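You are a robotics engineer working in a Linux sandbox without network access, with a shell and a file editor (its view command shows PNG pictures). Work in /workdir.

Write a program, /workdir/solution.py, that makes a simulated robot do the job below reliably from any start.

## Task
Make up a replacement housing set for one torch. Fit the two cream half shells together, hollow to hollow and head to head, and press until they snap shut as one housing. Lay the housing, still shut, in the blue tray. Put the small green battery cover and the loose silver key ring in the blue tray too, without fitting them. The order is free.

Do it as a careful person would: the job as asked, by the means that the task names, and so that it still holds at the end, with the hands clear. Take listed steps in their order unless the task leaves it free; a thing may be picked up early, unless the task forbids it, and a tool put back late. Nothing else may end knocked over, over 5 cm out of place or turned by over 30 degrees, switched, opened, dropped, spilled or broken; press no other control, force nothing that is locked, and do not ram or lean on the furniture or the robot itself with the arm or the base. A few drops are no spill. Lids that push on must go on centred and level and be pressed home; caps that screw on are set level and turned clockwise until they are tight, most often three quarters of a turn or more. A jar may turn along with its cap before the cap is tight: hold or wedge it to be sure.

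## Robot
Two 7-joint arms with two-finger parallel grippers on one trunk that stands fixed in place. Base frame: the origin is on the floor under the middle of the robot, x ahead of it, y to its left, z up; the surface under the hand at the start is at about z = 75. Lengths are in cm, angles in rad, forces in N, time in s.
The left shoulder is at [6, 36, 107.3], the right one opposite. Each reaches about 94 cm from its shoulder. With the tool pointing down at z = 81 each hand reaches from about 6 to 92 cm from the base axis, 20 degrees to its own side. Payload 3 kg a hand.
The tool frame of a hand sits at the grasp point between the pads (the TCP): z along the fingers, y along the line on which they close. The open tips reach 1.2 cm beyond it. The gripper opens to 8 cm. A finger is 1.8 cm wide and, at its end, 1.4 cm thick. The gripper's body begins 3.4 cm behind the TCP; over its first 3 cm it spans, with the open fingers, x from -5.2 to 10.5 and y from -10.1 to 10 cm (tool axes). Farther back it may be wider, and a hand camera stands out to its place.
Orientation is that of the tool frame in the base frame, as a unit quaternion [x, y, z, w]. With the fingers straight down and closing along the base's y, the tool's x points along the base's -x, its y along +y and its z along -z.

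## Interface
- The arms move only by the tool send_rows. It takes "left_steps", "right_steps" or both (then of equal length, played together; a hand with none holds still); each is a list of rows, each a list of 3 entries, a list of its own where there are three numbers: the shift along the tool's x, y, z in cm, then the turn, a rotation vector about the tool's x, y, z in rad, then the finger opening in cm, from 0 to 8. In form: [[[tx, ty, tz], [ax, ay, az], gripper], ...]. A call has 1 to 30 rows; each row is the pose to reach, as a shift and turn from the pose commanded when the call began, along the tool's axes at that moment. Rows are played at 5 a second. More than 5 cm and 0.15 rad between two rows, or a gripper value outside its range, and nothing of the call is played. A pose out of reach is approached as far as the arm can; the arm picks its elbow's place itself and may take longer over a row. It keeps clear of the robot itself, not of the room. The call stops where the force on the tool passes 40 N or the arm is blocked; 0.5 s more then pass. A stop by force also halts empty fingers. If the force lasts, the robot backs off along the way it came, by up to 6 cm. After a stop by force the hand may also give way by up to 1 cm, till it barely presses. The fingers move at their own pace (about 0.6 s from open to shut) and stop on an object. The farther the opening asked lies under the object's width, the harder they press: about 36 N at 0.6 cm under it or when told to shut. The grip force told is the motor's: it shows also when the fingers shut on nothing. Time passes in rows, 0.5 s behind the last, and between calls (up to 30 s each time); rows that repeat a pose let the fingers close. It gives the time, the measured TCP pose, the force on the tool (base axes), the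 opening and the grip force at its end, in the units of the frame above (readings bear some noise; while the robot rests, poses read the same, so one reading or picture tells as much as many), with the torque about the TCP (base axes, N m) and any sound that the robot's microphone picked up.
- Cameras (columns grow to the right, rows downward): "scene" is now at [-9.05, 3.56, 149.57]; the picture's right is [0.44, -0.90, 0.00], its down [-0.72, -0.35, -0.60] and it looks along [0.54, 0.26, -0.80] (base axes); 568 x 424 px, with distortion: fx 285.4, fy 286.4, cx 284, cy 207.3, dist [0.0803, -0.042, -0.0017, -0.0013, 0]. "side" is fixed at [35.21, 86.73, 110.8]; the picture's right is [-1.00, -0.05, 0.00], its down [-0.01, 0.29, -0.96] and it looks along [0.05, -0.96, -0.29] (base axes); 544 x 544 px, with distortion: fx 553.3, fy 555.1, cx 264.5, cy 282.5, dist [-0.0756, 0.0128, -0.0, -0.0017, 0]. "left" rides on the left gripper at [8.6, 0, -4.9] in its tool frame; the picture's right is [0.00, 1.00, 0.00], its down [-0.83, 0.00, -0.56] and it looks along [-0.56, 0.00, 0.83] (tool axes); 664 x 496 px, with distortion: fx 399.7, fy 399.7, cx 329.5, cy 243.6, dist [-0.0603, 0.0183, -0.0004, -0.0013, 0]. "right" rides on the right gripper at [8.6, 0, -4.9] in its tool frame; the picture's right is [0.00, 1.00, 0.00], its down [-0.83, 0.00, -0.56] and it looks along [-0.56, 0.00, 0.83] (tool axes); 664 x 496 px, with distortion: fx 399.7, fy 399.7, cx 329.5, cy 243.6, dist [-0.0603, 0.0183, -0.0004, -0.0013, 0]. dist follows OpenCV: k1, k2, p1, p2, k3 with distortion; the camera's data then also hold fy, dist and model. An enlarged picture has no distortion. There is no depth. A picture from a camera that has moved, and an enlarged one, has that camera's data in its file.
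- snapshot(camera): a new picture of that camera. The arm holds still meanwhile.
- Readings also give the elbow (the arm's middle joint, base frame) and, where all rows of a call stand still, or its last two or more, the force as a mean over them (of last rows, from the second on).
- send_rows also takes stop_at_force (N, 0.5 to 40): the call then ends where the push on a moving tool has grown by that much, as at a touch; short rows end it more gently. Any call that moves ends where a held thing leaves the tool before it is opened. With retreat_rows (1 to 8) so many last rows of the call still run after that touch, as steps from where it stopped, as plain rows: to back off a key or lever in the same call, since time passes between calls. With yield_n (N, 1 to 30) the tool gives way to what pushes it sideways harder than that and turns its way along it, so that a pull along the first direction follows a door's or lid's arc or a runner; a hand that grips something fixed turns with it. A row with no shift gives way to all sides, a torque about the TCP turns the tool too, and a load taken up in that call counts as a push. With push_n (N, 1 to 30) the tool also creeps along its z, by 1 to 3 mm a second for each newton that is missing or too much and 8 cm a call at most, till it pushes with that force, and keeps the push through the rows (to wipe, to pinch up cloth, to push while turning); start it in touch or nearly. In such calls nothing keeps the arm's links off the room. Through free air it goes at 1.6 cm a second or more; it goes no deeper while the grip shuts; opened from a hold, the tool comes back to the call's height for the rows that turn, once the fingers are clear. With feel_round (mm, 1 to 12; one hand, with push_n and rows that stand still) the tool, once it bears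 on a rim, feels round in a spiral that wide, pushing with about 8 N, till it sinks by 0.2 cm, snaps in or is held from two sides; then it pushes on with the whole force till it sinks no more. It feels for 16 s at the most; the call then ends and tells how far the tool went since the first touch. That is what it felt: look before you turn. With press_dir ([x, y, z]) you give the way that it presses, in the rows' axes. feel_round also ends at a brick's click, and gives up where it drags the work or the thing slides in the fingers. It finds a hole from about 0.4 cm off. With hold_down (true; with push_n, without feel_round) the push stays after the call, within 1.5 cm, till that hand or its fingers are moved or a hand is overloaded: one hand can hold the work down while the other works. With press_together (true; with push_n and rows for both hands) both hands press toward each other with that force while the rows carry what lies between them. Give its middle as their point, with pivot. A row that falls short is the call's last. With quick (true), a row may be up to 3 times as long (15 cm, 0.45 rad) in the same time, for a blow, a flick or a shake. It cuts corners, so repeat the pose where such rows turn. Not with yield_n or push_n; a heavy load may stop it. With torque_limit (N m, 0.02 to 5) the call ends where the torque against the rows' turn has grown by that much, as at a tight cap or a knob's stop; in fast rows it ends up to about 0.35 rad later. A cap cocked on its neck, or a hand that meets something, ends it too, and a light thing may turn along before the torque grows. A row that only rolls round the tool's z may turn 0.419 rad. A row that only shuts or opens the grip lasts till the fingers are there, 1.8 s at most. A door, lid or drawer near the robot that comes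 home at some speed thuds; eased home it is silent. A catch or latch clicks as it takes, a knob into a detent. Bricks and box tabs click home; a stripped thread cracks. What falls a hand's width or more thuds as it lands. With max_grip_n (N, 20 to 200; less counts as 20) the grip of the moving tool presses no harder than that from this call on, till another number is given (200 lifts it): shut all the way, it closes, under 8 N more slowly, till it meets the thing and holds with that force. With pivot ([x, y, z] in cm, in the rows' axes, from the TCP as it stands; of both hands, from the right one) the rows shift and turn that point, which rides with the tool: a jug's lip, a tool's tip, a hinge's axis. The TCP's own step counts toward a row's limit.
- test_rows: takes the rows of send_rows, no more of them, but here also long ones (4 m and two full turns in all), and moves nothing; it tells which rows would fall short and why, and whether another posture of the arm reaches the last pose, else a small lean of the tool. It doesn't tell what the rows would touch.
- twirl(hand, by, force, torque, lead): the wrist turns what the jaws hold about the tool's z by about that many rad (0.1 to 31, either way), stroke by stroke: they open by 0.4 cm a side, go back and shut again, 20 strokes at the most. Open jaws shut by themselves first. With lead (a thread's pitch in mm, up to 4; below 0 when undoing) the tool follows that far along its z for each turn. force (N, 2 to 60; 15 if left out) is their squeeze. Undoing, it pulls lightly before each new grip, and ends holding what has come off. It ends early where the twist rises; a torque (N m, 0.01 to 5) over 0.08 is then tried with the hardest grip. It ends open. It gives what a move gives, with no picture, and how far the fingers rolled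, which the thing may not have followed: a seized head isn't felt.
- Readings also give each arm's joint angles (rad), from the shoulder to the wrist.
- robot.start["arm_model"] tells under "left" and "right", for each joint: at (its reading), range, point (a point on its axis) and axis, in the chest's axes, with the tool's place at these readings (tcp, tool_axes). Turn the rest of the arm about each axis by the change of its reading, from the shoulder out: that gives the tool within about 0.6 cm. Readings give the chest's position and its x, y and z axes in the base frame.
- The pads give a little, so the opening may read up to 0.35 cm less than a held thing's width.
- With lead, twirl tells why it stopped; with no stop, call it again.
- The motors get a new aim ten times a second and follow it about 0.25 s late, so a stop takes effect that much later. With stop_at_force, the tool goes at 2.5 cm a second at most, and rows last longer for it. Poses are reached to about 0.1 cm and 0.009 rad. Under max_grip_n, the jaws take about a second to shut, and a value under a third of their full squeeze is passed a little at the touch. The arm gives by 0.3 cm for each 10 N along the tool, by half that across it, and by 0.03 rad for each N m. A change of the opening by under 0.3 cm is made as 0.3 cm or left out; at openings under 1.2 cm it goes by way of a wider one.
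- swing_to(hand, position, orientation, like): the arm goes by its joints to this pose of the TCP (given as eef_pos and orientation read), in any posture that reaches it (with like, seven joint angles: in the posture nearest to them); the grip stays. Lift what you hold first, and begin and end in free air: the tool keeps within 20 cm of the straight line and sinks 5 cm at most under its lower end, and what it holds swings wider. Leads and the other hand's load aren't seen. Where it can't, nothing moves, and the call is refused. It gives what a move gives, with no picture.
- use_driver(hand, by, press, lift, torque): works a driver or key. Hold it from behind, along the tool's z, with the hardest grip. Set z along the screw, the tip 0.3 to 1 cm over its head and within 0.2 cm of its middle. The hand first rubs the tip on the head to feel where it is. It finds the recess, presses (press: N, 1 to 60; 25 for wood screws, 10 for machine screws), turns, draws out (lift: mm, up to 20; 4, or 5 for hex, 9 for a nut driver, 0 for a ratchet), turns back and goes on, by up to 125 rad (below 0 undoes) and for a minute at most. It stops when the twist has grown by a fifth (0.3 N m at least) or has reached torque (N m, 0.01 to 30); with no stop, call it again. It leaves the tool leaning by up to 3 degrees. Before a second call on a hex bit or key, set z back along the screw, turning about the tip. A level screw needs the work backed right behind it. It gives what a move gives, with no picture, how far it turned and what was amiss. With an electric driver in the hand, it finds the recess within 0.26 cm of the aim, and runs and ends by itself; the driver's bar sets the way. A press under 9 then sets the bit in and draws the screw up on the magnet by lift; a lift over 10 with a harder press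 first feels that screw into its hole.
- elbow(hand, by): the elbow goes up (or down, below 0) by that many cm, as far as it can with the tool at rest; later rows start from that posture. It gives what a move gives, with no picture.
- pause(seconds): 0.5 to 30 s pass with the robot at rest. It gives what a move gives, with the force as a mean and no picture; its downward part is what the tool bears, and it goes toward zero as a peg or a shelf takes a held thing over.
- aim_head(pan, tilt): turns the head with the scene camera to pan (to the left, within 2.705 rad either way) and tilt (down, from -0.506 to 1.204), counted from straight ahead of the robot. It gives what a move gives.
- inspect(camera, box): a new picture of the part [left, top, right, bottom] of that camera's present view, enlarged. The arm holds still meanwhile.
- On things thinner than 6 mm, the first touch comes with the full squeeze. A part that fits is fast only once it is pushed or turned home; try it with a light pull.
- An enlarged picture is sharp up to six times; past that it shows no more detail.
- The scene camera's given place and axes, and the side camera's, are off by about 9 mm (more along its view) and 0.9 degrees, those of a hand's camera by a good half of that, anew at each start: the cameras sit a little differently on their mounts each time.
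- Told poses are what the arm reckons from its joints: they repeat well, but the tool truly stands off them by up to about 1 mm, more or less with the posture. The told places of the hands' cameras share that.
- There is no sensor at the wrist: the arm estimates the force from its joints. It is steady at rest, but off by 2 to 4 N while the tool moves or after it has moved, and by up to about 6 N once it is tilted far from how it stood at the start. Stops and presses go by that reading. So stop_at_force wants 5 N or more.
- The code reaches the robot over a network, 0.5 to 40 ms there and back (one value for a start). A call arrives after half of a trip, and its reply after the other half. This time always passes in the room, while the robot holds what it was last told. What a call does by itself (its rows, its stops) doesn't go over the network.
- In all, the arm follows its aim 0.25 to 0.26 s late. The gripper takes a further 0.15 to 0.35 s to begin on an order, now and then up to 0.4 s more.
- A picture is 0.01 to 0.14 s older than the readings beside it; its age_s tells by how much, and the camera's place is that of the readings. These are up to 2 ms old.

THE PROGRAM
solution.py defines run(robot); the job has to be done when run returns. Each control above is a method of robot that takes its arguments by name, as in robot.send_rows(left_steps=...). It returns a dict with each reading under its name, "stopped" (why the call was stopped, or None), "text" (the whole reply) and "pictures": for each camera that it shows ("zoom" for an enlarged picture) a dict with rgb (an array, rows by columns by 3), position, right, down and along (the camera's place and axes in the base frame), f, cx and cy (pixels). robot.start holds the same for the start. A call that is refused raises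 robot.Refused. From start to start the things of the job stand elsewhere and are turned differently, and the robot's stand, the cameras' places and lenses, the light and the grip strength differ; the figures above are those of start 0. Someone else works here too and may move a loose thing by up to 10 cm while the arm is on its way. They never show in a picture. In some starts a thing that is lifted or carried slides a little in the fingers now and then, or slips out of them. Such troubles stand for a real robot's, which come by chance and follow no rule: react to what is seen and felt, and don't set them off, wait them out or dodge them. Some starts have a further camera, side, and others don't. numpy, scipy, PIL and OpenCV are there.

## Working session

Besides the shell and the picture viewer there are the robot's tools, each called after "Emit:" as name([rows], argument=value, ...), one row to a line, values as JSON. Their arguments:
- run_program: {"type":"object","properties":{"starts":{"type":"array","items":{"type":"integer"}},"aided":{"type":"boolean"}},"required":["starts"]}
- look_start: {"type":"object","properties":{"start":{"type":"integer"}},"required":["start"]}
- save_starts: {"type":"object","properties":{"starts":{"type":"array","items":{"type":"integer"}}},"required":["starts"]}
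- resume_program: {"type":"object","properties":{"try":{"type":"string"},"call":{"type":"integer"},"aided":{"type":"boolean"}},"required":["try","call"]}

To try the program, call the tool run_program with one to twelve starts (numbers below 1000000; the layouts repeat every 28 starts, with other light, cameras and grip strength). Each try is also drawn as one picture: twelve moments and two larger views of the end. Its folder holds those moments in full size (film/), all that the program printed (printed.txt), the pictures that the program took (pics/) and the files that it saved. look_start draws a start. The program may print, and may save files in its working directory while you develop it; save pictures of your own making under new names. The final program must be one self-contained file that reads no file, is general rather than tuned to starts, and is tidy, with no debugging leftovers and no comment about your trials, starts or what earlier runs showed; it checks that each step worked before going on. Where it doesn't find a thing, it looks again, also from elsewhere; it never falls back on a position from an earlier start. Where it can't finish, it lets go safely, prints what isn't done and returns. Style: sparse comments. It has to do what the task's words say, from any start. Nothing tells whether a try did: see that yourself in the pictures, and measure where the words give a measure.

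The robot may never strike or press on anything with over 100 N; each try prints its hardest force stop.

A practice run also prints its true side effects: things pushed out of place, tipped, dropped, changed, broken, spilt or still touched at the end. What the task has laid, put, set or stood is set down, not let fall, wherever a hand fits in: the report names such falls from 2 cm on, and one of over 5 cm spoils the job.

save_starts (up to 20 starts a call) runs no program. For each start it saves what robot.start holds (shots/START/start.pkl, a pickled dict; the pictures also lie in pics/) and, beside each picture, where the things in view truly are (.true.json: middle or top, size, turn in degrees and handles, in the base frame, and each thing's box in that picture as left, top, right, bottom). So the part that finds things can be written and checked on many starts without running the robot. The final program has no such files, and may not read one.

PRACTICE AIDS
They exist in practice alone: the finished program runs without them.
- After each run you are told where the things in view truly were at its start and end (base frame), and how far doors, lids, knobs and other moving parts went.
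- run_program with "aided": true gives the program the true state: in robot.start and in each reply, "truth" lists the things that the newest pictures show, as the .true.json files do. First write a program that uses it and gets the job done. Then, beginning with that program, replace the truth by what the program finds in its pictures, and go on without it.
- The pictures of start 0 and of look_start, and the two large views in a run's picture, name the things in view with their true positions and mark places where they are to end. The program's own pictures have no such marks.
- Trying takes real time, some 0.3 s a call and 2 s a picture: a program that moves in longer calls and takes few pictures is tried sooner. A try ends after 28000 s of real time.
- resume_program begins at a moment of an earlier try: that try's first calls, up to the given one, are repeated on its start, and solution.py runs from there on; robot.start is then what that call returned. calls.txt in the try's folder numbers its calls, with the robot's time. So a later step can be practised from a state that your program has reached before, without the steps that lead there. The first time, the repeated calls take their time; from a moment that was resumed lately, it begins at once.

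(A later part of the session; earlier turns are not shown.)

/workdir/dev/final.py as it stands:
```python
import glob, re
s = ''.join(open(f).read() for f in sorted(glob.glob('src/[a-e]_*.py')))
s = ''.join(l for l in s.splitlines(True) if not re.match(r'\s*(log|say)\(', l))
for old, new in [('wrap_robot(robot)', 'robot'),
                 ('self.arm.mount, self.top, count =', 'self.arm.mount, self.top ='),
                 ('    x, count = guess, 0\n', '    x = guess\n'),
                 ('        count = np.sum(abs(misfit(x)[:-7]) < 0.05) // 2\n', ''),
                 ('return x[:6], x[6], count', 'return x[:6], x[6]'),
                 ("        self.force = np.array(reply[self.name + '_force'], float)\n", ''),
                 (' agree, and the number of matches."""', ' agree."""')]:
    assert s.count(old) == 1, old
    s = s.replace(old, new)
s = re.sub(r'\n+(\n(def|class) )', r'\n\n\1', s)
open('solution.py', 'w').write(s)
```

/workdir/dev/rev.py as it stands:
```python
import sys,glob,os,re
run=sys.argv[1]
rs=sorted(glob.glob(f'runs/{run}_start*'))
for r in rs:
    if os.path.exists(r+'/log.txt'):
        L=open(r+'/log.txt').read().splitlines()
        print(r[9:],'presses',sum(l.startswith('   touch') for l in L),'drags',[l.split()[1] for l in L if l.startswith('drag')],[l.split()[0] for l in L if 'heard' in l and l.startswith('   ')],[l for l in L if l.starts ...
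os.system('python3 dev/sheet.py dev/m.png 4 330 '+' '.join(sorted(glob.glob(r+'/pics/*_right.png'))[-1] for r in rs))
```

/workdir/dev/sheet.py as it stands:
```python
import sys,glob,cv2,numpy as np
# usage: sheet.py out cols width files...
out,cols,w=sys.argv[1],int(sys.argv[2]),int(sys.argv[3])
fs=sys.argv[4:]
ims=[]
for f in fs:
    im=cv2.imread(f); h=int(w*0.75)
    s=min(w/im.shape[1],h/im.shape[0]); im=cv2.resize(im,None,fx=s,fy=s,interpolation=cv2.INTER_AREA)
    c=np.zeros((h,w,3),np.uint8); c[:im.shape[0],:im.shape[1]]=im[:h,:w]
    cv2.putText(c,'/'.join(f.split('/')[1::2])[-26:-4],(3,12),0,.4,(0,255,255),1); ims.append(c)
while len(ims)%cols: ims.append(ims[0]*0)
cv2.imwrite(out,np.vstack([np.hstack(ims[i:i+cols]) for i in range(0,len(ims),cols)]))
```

Emit:
run_program(starts=[223,251,245,246,256,257,240,235])

```text
start 223: the program ran to its end; ended at 254 s after 148 calls; force stops 0; side effects: none; picture: runs/052_start223/film.png
truly, at the start (base frame, cm): lower shell middle [34.1, -19.3, 75.7], turned -72.0 degrees; blue parts tray top [51.7, 25.1, 75.3], turned 7.0 degrees; battery cover middle [64.0, -1.9, 75.2], turned 43.0 degrees; blue parts tray middle [51.7, 25.1, 77.0], turned 7.0 degrees; key ring middle [57.9, -28.6, 75.1], turned -125.0 degrees; press lever middle [68.9, 31.2, 100.2], turned to -0.0 degrees (shut 0.0, open 100.0); press ram middle [74.0, 27.0, 91.0], slid to -0.0 (shut 0.0, open 5.2); torch button middle [68.0, 41.3, 76.4], slid to -0.0 (shut 0.0, open 0.1); screw jar middle [61.0, 46.0, 78.0], turned 90.0 degrees; torch middle [69.0, 42.0, 76.2], turned 159.0 degrees; mating upper half middle [52.8, 2.0, 75.7], turned 90.0 degrees; light module middle [73.1, -21.9, 75.5], turned -96.0 degrees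; steel parts dish middle [45.0, 52.0, 76.7], turned 90.0 degrees; light module middle [73.4, -16.1, 75.7], turned -131.0 degrees; light module middle [77.3, -20.5, 75.7], turned 59.0 degrees; light module middle [77.0, -25.9, 75.5], turned -80.0 degrees
truly, at the end (base frame, cm): lower shell middle [49.2, 22.7, 76.1], turned -83.0 degrees; blue parts tray top [51.7, 25.2, 75.3], turned 7.0 degrees; battery cover middle [48.3, 28.7, 75.6], turned 96.0 degrees; blue parts tray middle [51.7, 25.2, 77.0], turned 7.0 degrees; key ring middle [53.9, 21.4, 75.5], turned -121.0 degrees; mating upper half middle [49.6, 22.8, 77.2], turned -83.0 degrees; press lever middle [68.9, 31.2, 100.2], turned to -0.0 degrees (shut 0.0, open 100.0); press ram middle [74.0, 27.0, 91.0], slid to -0.0 (shut 0.0, open 5.2); screw jar middle [61.0, 46.0, 78.0], turned 90.0 degrees; torch button middle [68.0, 41.3, 76.4], slid to -0.0 (shut 0.0, open 0.1); torch middle [69.0, 42.0, 76.2], turned 159.0 degrees; steel parts dish middle [45.0, 52.0, 76.7], turned 90.0 degrees; light tester middle [91.0, 42.0, 78.1], turned 90.0 degrees; pliers middle [44.9, 63.8, 75.8], turned -180.0 degrees; kitchen scale middle [71.0, 59.0, 75.9], turned 90.0 degrees
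truly, parts that move: press lever turns from 0 (shut) to 100 (open) degrees: -0 at the start, -0 to -0 on the way, -0 at the end; press ram slides from 0 (shut) to 52 (open) mm: -0 at the start, -0 to -0 on the way, -0 at the end; torch button slides from 0 (shut) to 1 (open) mm: -0 at the start, -0 to -0 on the way, -0 at the end; module switch slides from 0 (shut) to 0 (open) mm: -0 at the start, -0 to -0 on the way, -0 at the end
Trying again: stopped in row 3 (right hand): the held thing left the tool; the commanded pose is now the measured one

start 251: the program ran to its end; ended at 198 s after 110 calls; force stops 0; side effects: none; picture: runs/052_start251/film.png
truly, at the start (base frame, cm): lower shell middle [34.1, -19.3, 75.7], turned -72.0 degrees; blue parts tray top [51.7, 25.1, 75.3], turned 7.0 degrees; battery cover middle [64.0, -1.9, 75.2], turned 43.0 degrees; blue parts tray middle [51.7, 25.1, 77.0], turned 7.0 degrees; key ring middle [57.9, -28.6, 75.1], turned -125.0 degrees; press lever middle [68.9, 31.2, 100.2], turned to -0.0 degrees (shut 0.0, open 100.0); press ram middle [74.0, 27.0, 91.0], slid to -0.0 (shut 0.0, open 5.2); torch button middle [68.0, 41.3, 76.4], slid to -0.0 (shut 0.0, open 0.1); torch middle [69.0, 42.0, 76.2], turned 159.0 degrees; screw jar middle [61.0, 46.0, 78.0], turned 90.0 degrees; mating upper half middle [52.8, 2.0, 75.7], turned 90.0 degrees; light module middle [73.1, -21.9, 75.5], turned -96.0 degrees; light module middle [73.4, -16.1, 75.7], turned -131.0 degrees; tester power slider middle [85.3, 44.9, 81.7], slid to 0.0 (shut 0.0, open 1.0); light tester middle [91.0, 42.0, 78.1], turned 90.0 degrees; light module middle [76.6, -17.7, 75.7], turned -106.0 degrees
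truly, at the end (base frame, cm): lower shell middle [49.5, 23.0, 76.1], turned -82.0 degrees; blue parts tray top [51.7, 25.3, 75.3], turned 7.0 degrees; battery cover middle [47.2, 29.7, 75.6], turned 4.0 degrees; blue parts tray middle [51.7, 25.3, 77.0], turned 7.0 degrees; key ring middle [53.7, 25.5, 75.5], turned -120.0 degrees; mating upper half middle [49.9, 23.1, 77.2], turned -82.0 degrees; press lever middle [68.9, 31.2, 100.2], turned to -0.0 degrees (shut 0.0, open 100.0); press ram middle [74.0, 27.0, 91.0], slid to -0.0 (shut 0.0, open 5.2); screw jar middle [61.0, 46.0, 78.0], turned 90.0 degrees; torch button middle [68.0, 41.3, 76.4], slid to -0.0 (shut 0.0, open 0.1); torch middle [69.0, 42.0, 76.2], turned 159.0 degrees; steel parts dish middle [45.0, 52.0, 76.7], turned 90.0 degrees; tester power slider middle [85.3, 44.9, 81.7], slid to 0.0 (shut 0.0, open 1.0); light tester middle [91.0, 42.0, 78.1], turned 90.0 degrees; pliers middle [44.9, 63.8, 75.8], turned -180.0 degrees; kitchen scale middle [71.0, 59.0, 75.9], turned 90.0 degrees
truly, parts that move: press lever turns from 0 (shut) to 100 (open) degrees: -0 at the start, -0 to -0 on the way, -0 at the end; press ram slides from 0 (shut) to 52 (open) mm: -0 at the start, -0 to -0 on the way, -0 at the end; torch button slides from 0 (shut) to 1 (open) mm: -0 at the start, -0 to -0 on the way, -0 at the end; tester power slider slides from 0 (shut) to 10 (open) mm: 0 at the start, 0 to 0 on the way, 0 at the end; module switch slides from 0 (shut) to 0 (open) mm: -0 at the start, -0 to -0 on the way, -0 at the end

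start 245: the program ran to its end; ended at 177 s after 105 calls; force stops 0; side effects: none; picture: runs/052_start245/film.png
truly, at the start (base frame, cm): lower shell middle [45.7, -32.7, 75.7], turned 57.0 degrees; blue parts tray top [52.6, 8.9, 75.3], turned 94.0 degrees; battery cover middle [61.3, -9.0, 75.2], turned -59.0 degrees; blue parts tray middle [52.6, 8.9, 77.0], turned 94.0 degrees; key ring middle [64.4, -23.1, 75.1], turned 141.0 degrees; press lever middle [68.9, 21.2, 100.2], turned to -0.0 degrees (shut 0.0, open 100.0); mating upper half middle [52.8, -8.0, 75.7], turned 90.0 degrees; press ram middle [74.0, 17.0, 91.0], slid to -0.0 (shut 0.0, open 5.2); light module middle [73.1, -31.9, 75.5], turned -96.0 degrees; light module middle [73.4, -26.1, 75.7], turned -131.0 degrees
truly, at the end (base frame, cm): lower shell middle [52.9, 6.5, 76.1], turned 4.0 degrees; blue parts tray top [52.6, 8.9, 75.3], turned 94.0 degrees; battery cover middle [50.3, 12.0, 75.6], turned -87.0 degrees; blue parts tray middle [52.6, 8.9, 77.0], turned 94.0 degrees; key ring middle [46.7, 6.7, 75.5], turned 45.0 degrees; mating upper half middle [52.8, 7.0, 77.2], turned 4.0 degrees; press lever middle [68.9, 21.2, 100.2], turned to -0.0 degrees (shut 0.0, open 100.0); press ram middle [74.0, 17.0, 91.0], slid to -0.0 (shut 0.0, open 5.2); screw jar middle [61.0, 36.0, 78.0], turned 90.0 degrees; torch middle [69.0, 32.0, 76.2], turned 159.0 degrees; steel parts dish middle [45.0, 42.0, 76.7], turned 90.0 degrees; pliers middle [44.9, 53.8, 75.8], turned -180.0 degrees; light tester middle [91.0, 32.0, 78.1], turned 90.0 degrees; light module middle [73.4, -26.1, 75.7], turned -131.0 degrees
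truly, parts that move: press lever turns from 0 (shut) to 100 (open) degrees: -0 at the start, -0 to -0 on the way, -0 at the end; press ram slides from 0 (shut) to 52 (open) mm: -0 at the start, -0 to -0 on the way, -0 at the end; torch button slides from 0 (shut) to 1 (open) mm: -0 at the start, -0 to -0 on the way, -0 at the end; module switch slides from 0 (shut) to 0 (open) mm: -0 at the start, -0 to -0 on the way, -0 at the end

start 246: the program ran to its end; ended at 180 s after 106 calls; force stops 0; side effects: none; picture: runs/052_start246/film.png
truly, at the start (base frame, cm): lower shell middle [40.5, 3.0, 75.7], turned -179.0 degrees; blue parts tray top [48.9, 28.1, 75.3], turned -129.0 degrees; battery cover middle [61.0, -10.5, 75.2], turned -91.0 degrees; blue parts tray middle [48.9, 28.1, 77.0], turned -129.0 degrees; key ring middle [58.4, -22.2, 75.1], turned 166.0 degrees; press lever middle [68.9, 31.2, 100.2], turned to -0.0 degrees (shut 0.0, open 100.0); press ram middle [74.0, 27.0, 91.0], slid to -0.0 (shut 0.0, open 5.2); light module middle [73.1, -21.9, 75.5], turned -96.0 degrees; light module middle [73.4, -16.1, 75.7], turned -131.0 degrees; screw jar middle [61.0, 46.0, 78.0], turned 90.0 degrees; light module middle [77.3, -20.5, 75.7], turned 59.0 degrees; light module middle [76.6, -17.7, 75.7], turned -106.0 degrees; torch middle [69.0, 42.0, 76.2], turned 159.0 degrees; light module middle [77.0, -25.9, 75.5], turned -80.0 degrees; light module middle [81.5, -22.5, 75.7], turned -95.0 degrees; light module middle [81.3, -18.7, 75.7], turned -144.0 degrees
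truly, at the end (base frame, cm): lower shell middle [48.2, 24.1, 76.1], turned 142.0 degrees; blue parts tray top [48.8, 28.2, 75.3], turned -129.0 degrees; battery cover middle [44.7, 31.4, 75.6], turned -39.0 degrees; blue parts tray middle [48.8, 28.2, 77.0], turned -129.0 degrees; key ring middle [51.3, 28.2, 75.5], turned 106.0 degrees; mating upper half middle [48.0, 23.7, 77.2], turned 142.0 degrees; press lever middle [68.9, 31.2, 100.2], turned to -0.0 degrees (shut 0.0, open 100.0); press ram middle [74.0, 27.0, 91.0], slid to -0.0 (shut 0.0, open 5.2); screw jar middle [61.0, 46.0, 78.0], turned 90.0 degrees; torch middle [69.0, 42.0, 76.2], turned 159.0 degrees; steel parts dish middle [45.0, 52.0, 76.7], turned 90.0 degrees; pliers middle [44.9, 63.8, 75.8], turned -180.0 degrees; kitchen scale middle [71.0, 59.0, 75.9], turned 90.0 degrees; tester power slider middle [85.3, 44.9, 81.7], slid to 0.0 (shut 0.0, open 1.0); light tester middle [91.0, 42.0, 78.1], turned 90.0 degrees
truly, parts that move: press lever turns from 0 (shut) to 100 (open) degrees: -0 at the start, -0 to -0 on the way, -0 at the end; press ram slides from 0 (shut) to 52 (open) mm: -0 at the start, -0 to -0 on the way, -0 at the end; torch button slides from 0 (shut) to 1 (open) mm: -0 at the start, -0 to -0 on the way, -0 at the end; tester power slider slides from 0 (shut) to 10 (open) mm: 0 at the start, 0 to 0 on the way, 0 at the end; module switch slides from 0 (shut) to 0 (open) mm: -0 at the start, -0 to -0 on the way, -0 at the end

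start 256: the program ran to its end; ended at 177 s after 99 calls; force stops 0; side effects: none; picture: runs/052_start256/film.png
truly, at the start (base frame, cm): lower shell middle [32.5, -0.9, 75.7], turned -61.0 degrees; blue parts tray top [43.8, 13.5, 75.3], turned 98.0 degrees; battery cover middle [55.6, -13.2, 75.2], turned -49.0 degrees; blue parts tray middle [43.8, 13.5, 77.0], turned 98.0 degrees; key ring middle [54.3, -26.3, 75.1], turned -47.0 degrees; press lever middle [63.9, 26.2, 100.2], turned to -0.0 degrees (shut 0.0, open 100.0); press ram middle [69.0, 22.0, 91.0], slid to -0.0 (shut 0.0, open 5.2); light module middle [68.1, -26.9, 75.5], turned -96.0 degrees; light module middle [68.4, -21.1, 75.7], turned -131.0 degrees; light module middle [71.6, -22.7, 75.7], turned -106.0 degrees; light module middle [72.3, -25.5, 75.7], turned 59.0 degrees; light module middle [72.0, -30.9, 75.5], turned -80.0 degrees; screw jar middle [56.0, 41.0, 78.0], turned 90.0 degrees; mating upper half middle [47.8, -3.0, 75.7], turned 90.0 degrees; torch button middle [63.0, 36.3, 76.4], slid to -0.0 (shut 0.0, open 0.1); light module middle [76.3, -23.7, 75.7], turned -144.0 degrees
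truly, at the end (base frame, cm): lower shell middle [43.2, 17.0, 76.1], turned 8.0 degrees; blue parts tray top [43.7, 13.5, 75.3], turned 98.0 degrees; battery cover middle [48.2, 11.3, 75.6], turned -83.0 degrees; blue parts tray middle [43.7, 13.5, 77.0], turned 98.0 degrees; key ring middle [41.3, 10.1, 75.5], turned -40.0 degrees; mating upper half middle [43.1, 17.4, 77.2], turned 8.0 degrees; press lever middle [63.9, 26.2, 100.2], turned to -0.0 degrees (shut 0.0, open 100.0); press ram middle [69.0, 22.0, 91.0], slid to -0.0 (shut 0.0, open 5.2); screw jar middle [56.0, 41.0, 78.0], turned 90.0 degrees; torch button middle [63.0, 36.3, 76.4], slid to -0.0 (shut 0.0, open 0.1); torch middle [64.0, 37.0, 76.2], turned 159.0 degrees; steel parts dish middle [40.0, 47.0, 76.7], turned 90.0 degrees; pliers middle [39.9, 58.8, 75.8], turned -180.0 degrees; light module middle [68.4, -21.1, 75.7], turned -131.0 degrees
truly, parts that move: press lever turns from 0 (shut) to 100 (open) degrees: -0 at the start, -0 to -0 on the way, -0 at the end; press ram slides from 0 (shut) to 52 (open) mm: -0 at the start, -0 to -0 on the way, -0 at the end; torch button slides from 0 (shut) to 1 (open) mm: -0 at the start, -0 to -0 on the way, -0 at the end; tester power slider slides from 0 (shut) to 10 (open) mm: 0 at the start, 0 to 0 on the way, 0 at the end; module switch slides from 0 (shut) to 0 (open) mm: -0 at the start, -0 to -0 on the way, -0 at the end

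start 257: the program ran to its end; ended at 240 s after 154 calls; force stops 0; side effects: none; picture: runs/052_start257/film.png
truly, at the start (base frame, cm): lower shell middle [42.5, -36.4, 75.7], turned 54.0 degrees; blue parts tray top [49.9, 16.7, 75.3], turned 41.0 degrees; battery cover middle [60.9, -8.8, 75.2], turned 75.0 degrees; blue parts tray middle [49.9, 16.7, 77.0], turned 41.0 degrees; key ring middle [64.2, -20.2, 75.1], turned -120.0 degrees; press lever middle [68.9, 26.2, 100.2], turned to -0.0 degrees (shut 0.0, open 100.0); press ram middle [74.0, 22.0, 91.0], slid to -0.0 (shut 0.0, open 5.2); mating upper half middle [52.8, -3.0, 75.7], turned 90.0 degrees; torch middle [72.8, -45.2, 76.2], turned 64.0 degrees; light module middle [73.1, -26.9, 75.5], turned -96.0 degrees; light module middle [77.0, -30.9, 75.5], turned -80.0 degrees; light module middle [77.3, -25.5, 75.7], turned 59.0 degrees; light module middle [73.4, -21.1, 75.7], turned -131.0 degrees; torch middle [74.7, -51.4, 76.2], turned 54.0 degrees; torch button middle [68.0, 36.3, 76.4], slid to -0.0 (shut 0.0, open 0.1); light module middle [76.6, -22.7, 75.7], turned -106.0 degrees
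truly, at the end (base frame, cm): lower shell middle [48.4, 12.8, 76.1], turned 132.0 degrees; blue parts tray top [50.0, 16.7, 75.3], turned 41.0 degrees; battery cover middle [49.0, 21.1, 75.6], turned 130.0 degrees; blue parts tray middle [50.0, 16.7, 77.0], turned 41.0 degrees; key ring middle [52.9, 16.3, 75.5], turned -84.0 degrees; mating upper half middle [48.1, 12.5, 77.2], turned 132.0 degrees; press lever middle [68.9, 26.2, 100.2], turned to -0.0 degrees (shut 0.0, open 100.0); press ram middle [74.0, 22.0, 91.0], slid to -0.0 (shut 0.0, open 5.2); screw jar middle [61.0, 41.0, 78.0], turned 90.0 degrees; torch button middle [68.0, 36.3, 76.4], slid to -0.0 (shut 0.0, open 0.1); torch middle [69.0, 37.0, 76.2], turned 159.0 degrees; steel parts dish middle [45.0, 47.0, 76.7], turned 90.0 degrees; pliers middle [44.9, 58.8, 75.8], turned -180.0 degrees; light tester middle [91.0, 37.0, 78.1], turned 90.0 degrees
truly, parts that move: press lever turns from 0 (shut) to 100 (open) degrees: -0 at the start, -0 to -0 on the way, -0 at the end; press ram slides from 0 (shut) to 52 (open) mm: -0 at the start, -0 to -0 on the way, -0 at the end; torch button slides from 0 (shut) to 1 (open) mm: -0 at the start, -0 to -0 on the way, -0 at the end; module switch slides from 0 (shut) to 0 (open) mm: -0 at the start, -0 to -0 on the way, -0 at the end
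Trying again: stopped in row 3 (right hand): the held thing left the tool; the commanded pose is now the measured one
Trying again: the lower half has moved

start 240: the program ran to its end; ended at 184 s after 106 calls; force stops 0; side effects: none; picture: runs/052_start240/film.png
truly, at the start (base frame, cm): lower shell middle [36.0, -7.9, 75.7], turned 86.0 degrees; blue parts tray top [49.8, 13.6, 75.3], turned 179.0 degrees; battery cover middle [59.2, -6.3, 75.2], turned -76.0 degrees; blue parts tray middle [49.8, 13.6, 77.0], turned 179.0 degrees; key ring middle [67.2, -17.3, 75.1], turned 137.0 degrees; press lever middle [68.9, 21.2, 100.2], turned to -0.0 degrees (shut 0.0, open 100.0); press ram middle [74.0, 17.0, 91.0], slid to -0.0 (shut 0.0, open 5.2); screw jar middle [61.0, 36.0, 78.0], turned 90.0 degrees; mating upper half middle [52.8, -8.0, 75.7], turned 90.0 degrees; steel parts dish middle [45.0, 42.0, 76.7], turned 90.0 degrees; light module middle [73.4, -26.1, 75.7], turned -131.0 degrees; torch button middle [68.0, 31.3, 76.4], slid to -0.0 (shut 0.0, open 0.1); light module middle [73.1, -31.9, 75.5], turned -96.0 degrees; torch middle [69.0, 32.0, 76.2], turned 159.0 degrees; light module middle [76.6, -27.7, 75.7], turned -106.0 degrees; light module middle [77.3, -30.5, 75.7], turned 59.0 degrees
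truly, at the end (base frame, cm): lower shell middle [46.4, 11.7, 76.1], turned 90.0 degrees; blue parts tray top [49.8, 13.6, 75.3], turned 179.0 degrees; battery cover middle [47.8, 18.8, 75.6], turned -91.0 degrees; blue parts tray middle [49.8, 13.6, 77.0], turned 179.0 degrees; key ring middle [52.5, 10.6, 75.5], turned 47.0 degrees; mating upper half middle [45.9, 11.7, 77.2], turned 89.0 degrees; press lever middle [68.9, 21.2, 100.2], turned to -0.0 degrees (shut 0.0, open 100.0); press ram middle [74.0, 17.0, 91.0], slid to -0.0 (shut 0.0, open 5.2); screw jar middle [61.0, 36.0, 78.0], turned 90.0 degrees; torch button middle [68.0, 31.3, 76.4], slid to -0.0 (shut 0.0, open 0.1); torch middle [69.0, 32.0, 76.2], turned 159.0 degrees; steel parts dish middle [45.0, 42.0, 76.7], turned 90.0 degrees; pliers middle [44.9, 53.8, 75.8], turned -180.0 degrees; tester power slider middle [85.3, 34.9, 81.7], slid to 0.0 (shut 0.0, open 1.0); light tester middle [91.0, 32.0, 78.1], turned 90.0 degrees; kitchen scale middle [71.0, 49.0, 75.9], turned 90.0 degrees
truly, parts that move: press lever turns from 0 (shut) to 100 (open) degrees: -0 at the start, -0 to -0 on the way, -0 at the end; press ram slides from 0 (shut) to 52 (open) mm: -0 at the start, -0 to -0 on the way, -0 at the end; torch button slides from 0 (shut) to 1 (open) mm: -0 at the start, -0 to -0 on the way, -0 at the end; tester power slider slides from 0 (shut) to 10 (open) mm: 0 at the start, 0 to 0 on the way, 0 at the end; module switch slides from 0 (shut) to 0 (open) mm: -0 at the start, -0 to -0 on the way, -0 at the end

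start 235: the program ran to its end; ended at 187 s after 110 calls; force stops 0; side effects: none; picture: runs/052_start235/film.png
truly, at the start (base frame, cm): lower shell middle [57.5, -16.6, 75.7], turned -40.0 degrees; blue parts tray top [52.6, 13.2, 75.3], turned 46.0 degrees; battery cover middle [64.8, -6.8, 75.2], turned -77.0 degrees; blue parts tray middle [52.6, 13.2, 77.0], turned 46.0 degrees; key ring middle [71.1, -11.1, 75.1], turned 139.0 degrees; press lever middle [73.9, 21.2, 100.2], turned to -0.0 degrees (shut 0.0, open 100.0); light module middle [78.1, -32.0, 75.5], turned -96.0 degrees; light module middle [78.4, -26.1, 75.7], turned -131.0 degrees; steel parts dish middle [50.0, 42.0, 76.7], turned 90.0 degrees; screw jar middle [66.0, 36.0, 78.0], turned 90.0 degrees; press ram middle [79.0, 17.0, 91.0], slid to -0.0 (shut 0.0, open 5.2); light module middle [81.6, -27.7, 75.7], turned -106.0 degrees; light module middle [82.3, -30.5, 75.7], turned 59.0 degrees; mating upper half middle [57.8, -8.0, 75.7], turned 90.0 degrees; light module middle [82.0, -35.9, 75.5], turned -80.0 degrees; torch button middle [73.0, 31.2, 76.4], slid to -0.0 (shut 0.0, open 0.1)
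truly, at the end (base frame, cm): lower shell middle [52.8, 9.9, 76.1], turned -43.0 degrees; blue parts tray top [52.7, 13.2, 75.3], turned 46.0 degrees; battery cover middle [50.5, 16.7, 75.6], turned -44.0 degrees; blue parts tray middle [52.7, 13.2, 77.0], turned 46.0 degrees; key ring middle [56.3, 13.6, 75.5], turned 87.0 degrees; mating upper half middle [53.1, 10.3, 77.2], turned -43.0 degrees; press lever middle [73.9, 21.2, 100.2], turned to -0.0 degrees (shut 0.0, open 100.0); press ram middle [79.0, 17.0, 91.0], slid to -0.0 (shut 0.0, open 5.2); screw jar middle [66.0, 36.0, 78.0], turned 90.0 degrees; torch button middle [73.0, 31.2, 76.4], slid to -0.0 (shut 0.0, open 0.1); torch middle [74.0, 32.0, 76.2], turned 159.0 degrees; steel parts dish middle [50.0, 42.0, 76.7], turned 90.0 degrees; pliers middle [49.9, 53.8, 75.8], turned 180.0 degrees; tester power slider middle [90.3, 34.9, 81.7], slid to 0.0 (shut 0.0, open 1.0)
truly, parts that move: press lever turns from 0 (shut) to 100 (open) degrees: -0 at the start, -0 to -0 on the way, -0 at the end; press ram slides from 0 (shut) to 52 (open) mm: -0 at the start, -0 to -0 on the way, -0 at the end; torch button slides from 0 (shut) to 1 (open) mm: -0 at the start, -0 to -0 on the way, -0 at the end; tester power slider slides from 0 (shut) to 10 (open) mm: 0 at the start, 0 to 0 on the way, 0 at the end; module switch slides from 0 (shut) to 0 (open) mm: -0 at the start, -0 to -0 on the way, -0 at the end
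```

```bash
cd /workdir && python3 dev/rev.py 052; grep -h "^cal" runs/052*/log.txt; sed -n 5,60p runs/052_start257/log.txt | cut -c1-170; grep -c "passed its limit\|blocked\|fell short" runs/052*/trace.txt
```

```text
start223 presses 1 drags [] ['13'] [ 23.94  52.03 108.07]
start235 presses 1 drags [] ['25'] [ 24.09  51.99 108.1 ]
start240 presses 1 drags [] ['16'] [ 23.98  52.07 108.03]
start245 presses 1 drags [] ['19'] [ 24.05  51.98 108.03]
start246 presses 1 drags [] ['19'] [ 23.94  51.99 108.03]
start251 presses 1 drags [] ['16'] [ 24.    51.99 108.06]
start256 presses 1 drags [] ['22'] [ 24.08  52.05 108.03]
start257 presses 1 drags [] ['22'] [ 24.08  51.94 108.07]
cal [-0.232 -0.112 -0.921  0.     0.004  0.009] 75.008 570 [0.982 1.    1.001]
cal [-0.06   0.244 -0.077 -0.006 -0.001 -0.003] 75.022 598 [1.042 1.    0.927]
cal [-0.48   0.169 -1.259 -0.009 -0.    -0.003] 75.011 635 [0.976 1.    1.011]
cal [ 0.466 -0.291  0.645  0.005 -0.007  0.005] 75.039 545 [1.01  1.    0.997]
cal [ 0.011 -0.243  0.284  0.001  0.004 -0.006] 75.009 578 [1.04  1.    0.971]
cal [-0.6    0.138 -0.528 -0.006 -0.005  0.005] 74.98 704 [0.985 1.    0.994]
cal [ 0.557  0.01   0.041 -0.001  0.008  0.007] 74.97 552 [1.022 1.    0.971]
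cal [ 0.09   0.096 -0.403 -0.001 -0.003 -0.004] 74.993 742 [0.983 1.    1.001]
     upper False False 0.99
fit upper [52.986 -2.946 74.987] [90.2 -0.   0. ] 0.99 None
     upper False False 0.42
     lower True True 1.0
fit lower [ 42.673 -36.394  76.195] [54.  -2.5 -3.3] 1.0 None
pick upper [52.99  -2.932 74.977] [90.2 -0.   0. ] 0 1 None
 touch [0.07  0.001 0.017] [-0.3 -1.   3.4]
 grip [0.05  0.021 0.127] [ 0.3 -0.9  2.3] 6.23 36
     upper False False 0.34
     lower True True 1.0
lower lower [ 42.684 -36.401  76.191] [54.1 -2.5 -3.1] 1.0 None
  in hand 6.23 [ 0.061 -0.005  0.006] [-0.4  0.3  0. ] 0.99
TROUBLE stopped in row 3 (right hand): the held thing left the tool; the commanded pose is now the measured one 42 [ 43.41 -37.05  78.77]
     upper False False 0.43
     lower True True 1.0
fit lower [ 42.582 -36.337  76.193] [49.  -2.5 -3.2] 1.0 None
     upper False False 1.0
fit upper [ 44.975 -39.249  74.996] [46.1  0.   0. ] 1.0 None
     upper False False 0.41
     lower True True 1.0
fit lower [ 42.587 -36.352  76.196] [49.  -2.5 -3.3] 1.0 None
pick upper [ 45.001 -39.244  74.992] [46.1  0.   0. ] 0 1 None
 touch [0.053 0.029 0.007] [0.  1.3 2.6]
 grip [0.043 0.029 0.087] [0.9 1.2 1.6] 6.25 59
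     upper False False 0.03
     lower True False 0.04
     upper True False 0.02
     lower True False 0.03
     upper True False 0.03
     upper False False -0.12
     upper False False -0.12
     upper False False -0.1
     upper False False -0.12
     upper False False -0.1
     upper False False -0.04
     upper True False -0.11
     upper False False -0.12
     upper True False -0.1
lower None [ 42.587 -36.352  76.196] [49.  -2.5 -3.3] 0.55 None
 down 0.04 [-0.2 -1.1  1.6] 6.25
TROUBLE the lower half has moved 68 [ 45.11 -39.36  81.3 ]
     upper False False 1.0
fit upper [ 45.039 -39.184  74.988] [46.1 -0.   0. ] 1.0 None
     upper False False 1.0
fit upper [ 45.049 -39.192  74.992] [46.1  0.   0. ] 1.0 None
     upper False False 0.35
     lower True True 0.99
fit lower [ 43.913 -29.356  76.185] [48.6 -2.5 -3.1] 0.99 None
     upper False False 0.42
     lower True True 1.0
fit lower [ 43.912 -29.353  76.194] [48.8 -2.5 -3.2] 1.0 None
pick upper [ 45.048 -39.181  74.988] [46.1  0.   0. ] 0 1 None
 touch [0.027 0.016 0.017] [ 0.6 -1.5  0.8]
 grip [0.017 0.036 0.097] [ 1.2 -1.7  0.3] 6.25 92
     upper False False 0.28
     lower True True 1.0
runs/052_start223/trace.txt:0
runs/052_start235/trace.txt:0
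runs/052_start240/trace.txt:0
runs/052_start245/trace.txt:0
runs/052_start246/trace.txt:0
runs/052_start251/trace.txt:0
runs/052_start256/trace.txt:0
runs/052_start257/trace.txt:0
```

View /workdir/dev/m.png

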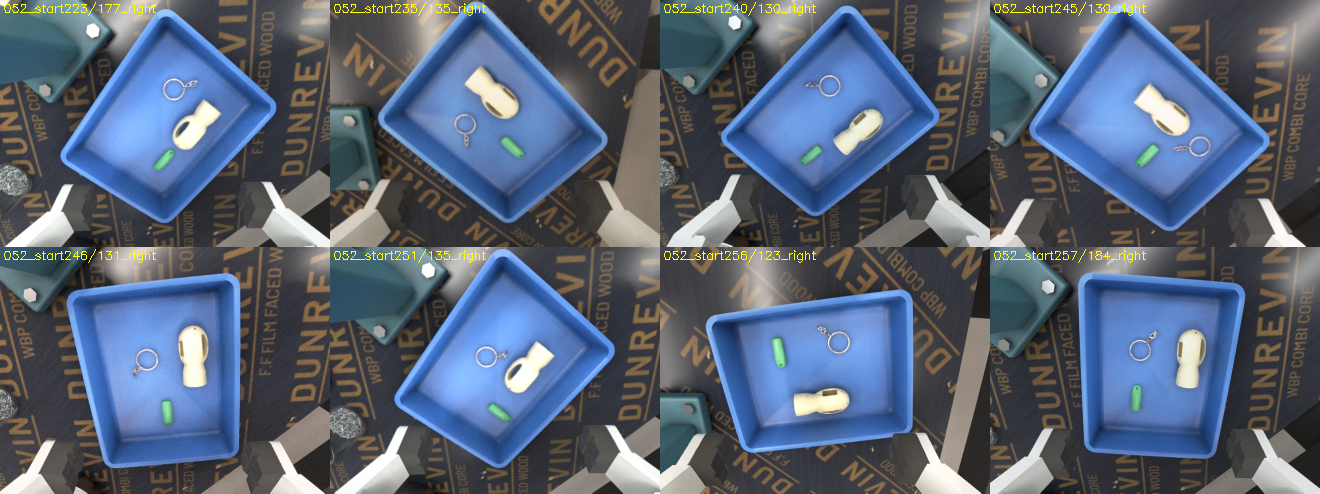

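```bash
cd /workdir && cp -r src dev/src_v5 && python3 dev/final.py && python3 -m py_compile solution.py && awk 'length>120{print FNR": "$0}' solution.py; grep -n "log(\|spy\|say(\|open(" solution.py; md5sum solution.py; cp solution.py dev/final_v4.py
```

```text
8b3554549843e5d8f9c5c0619d704d4a  solution.py
```

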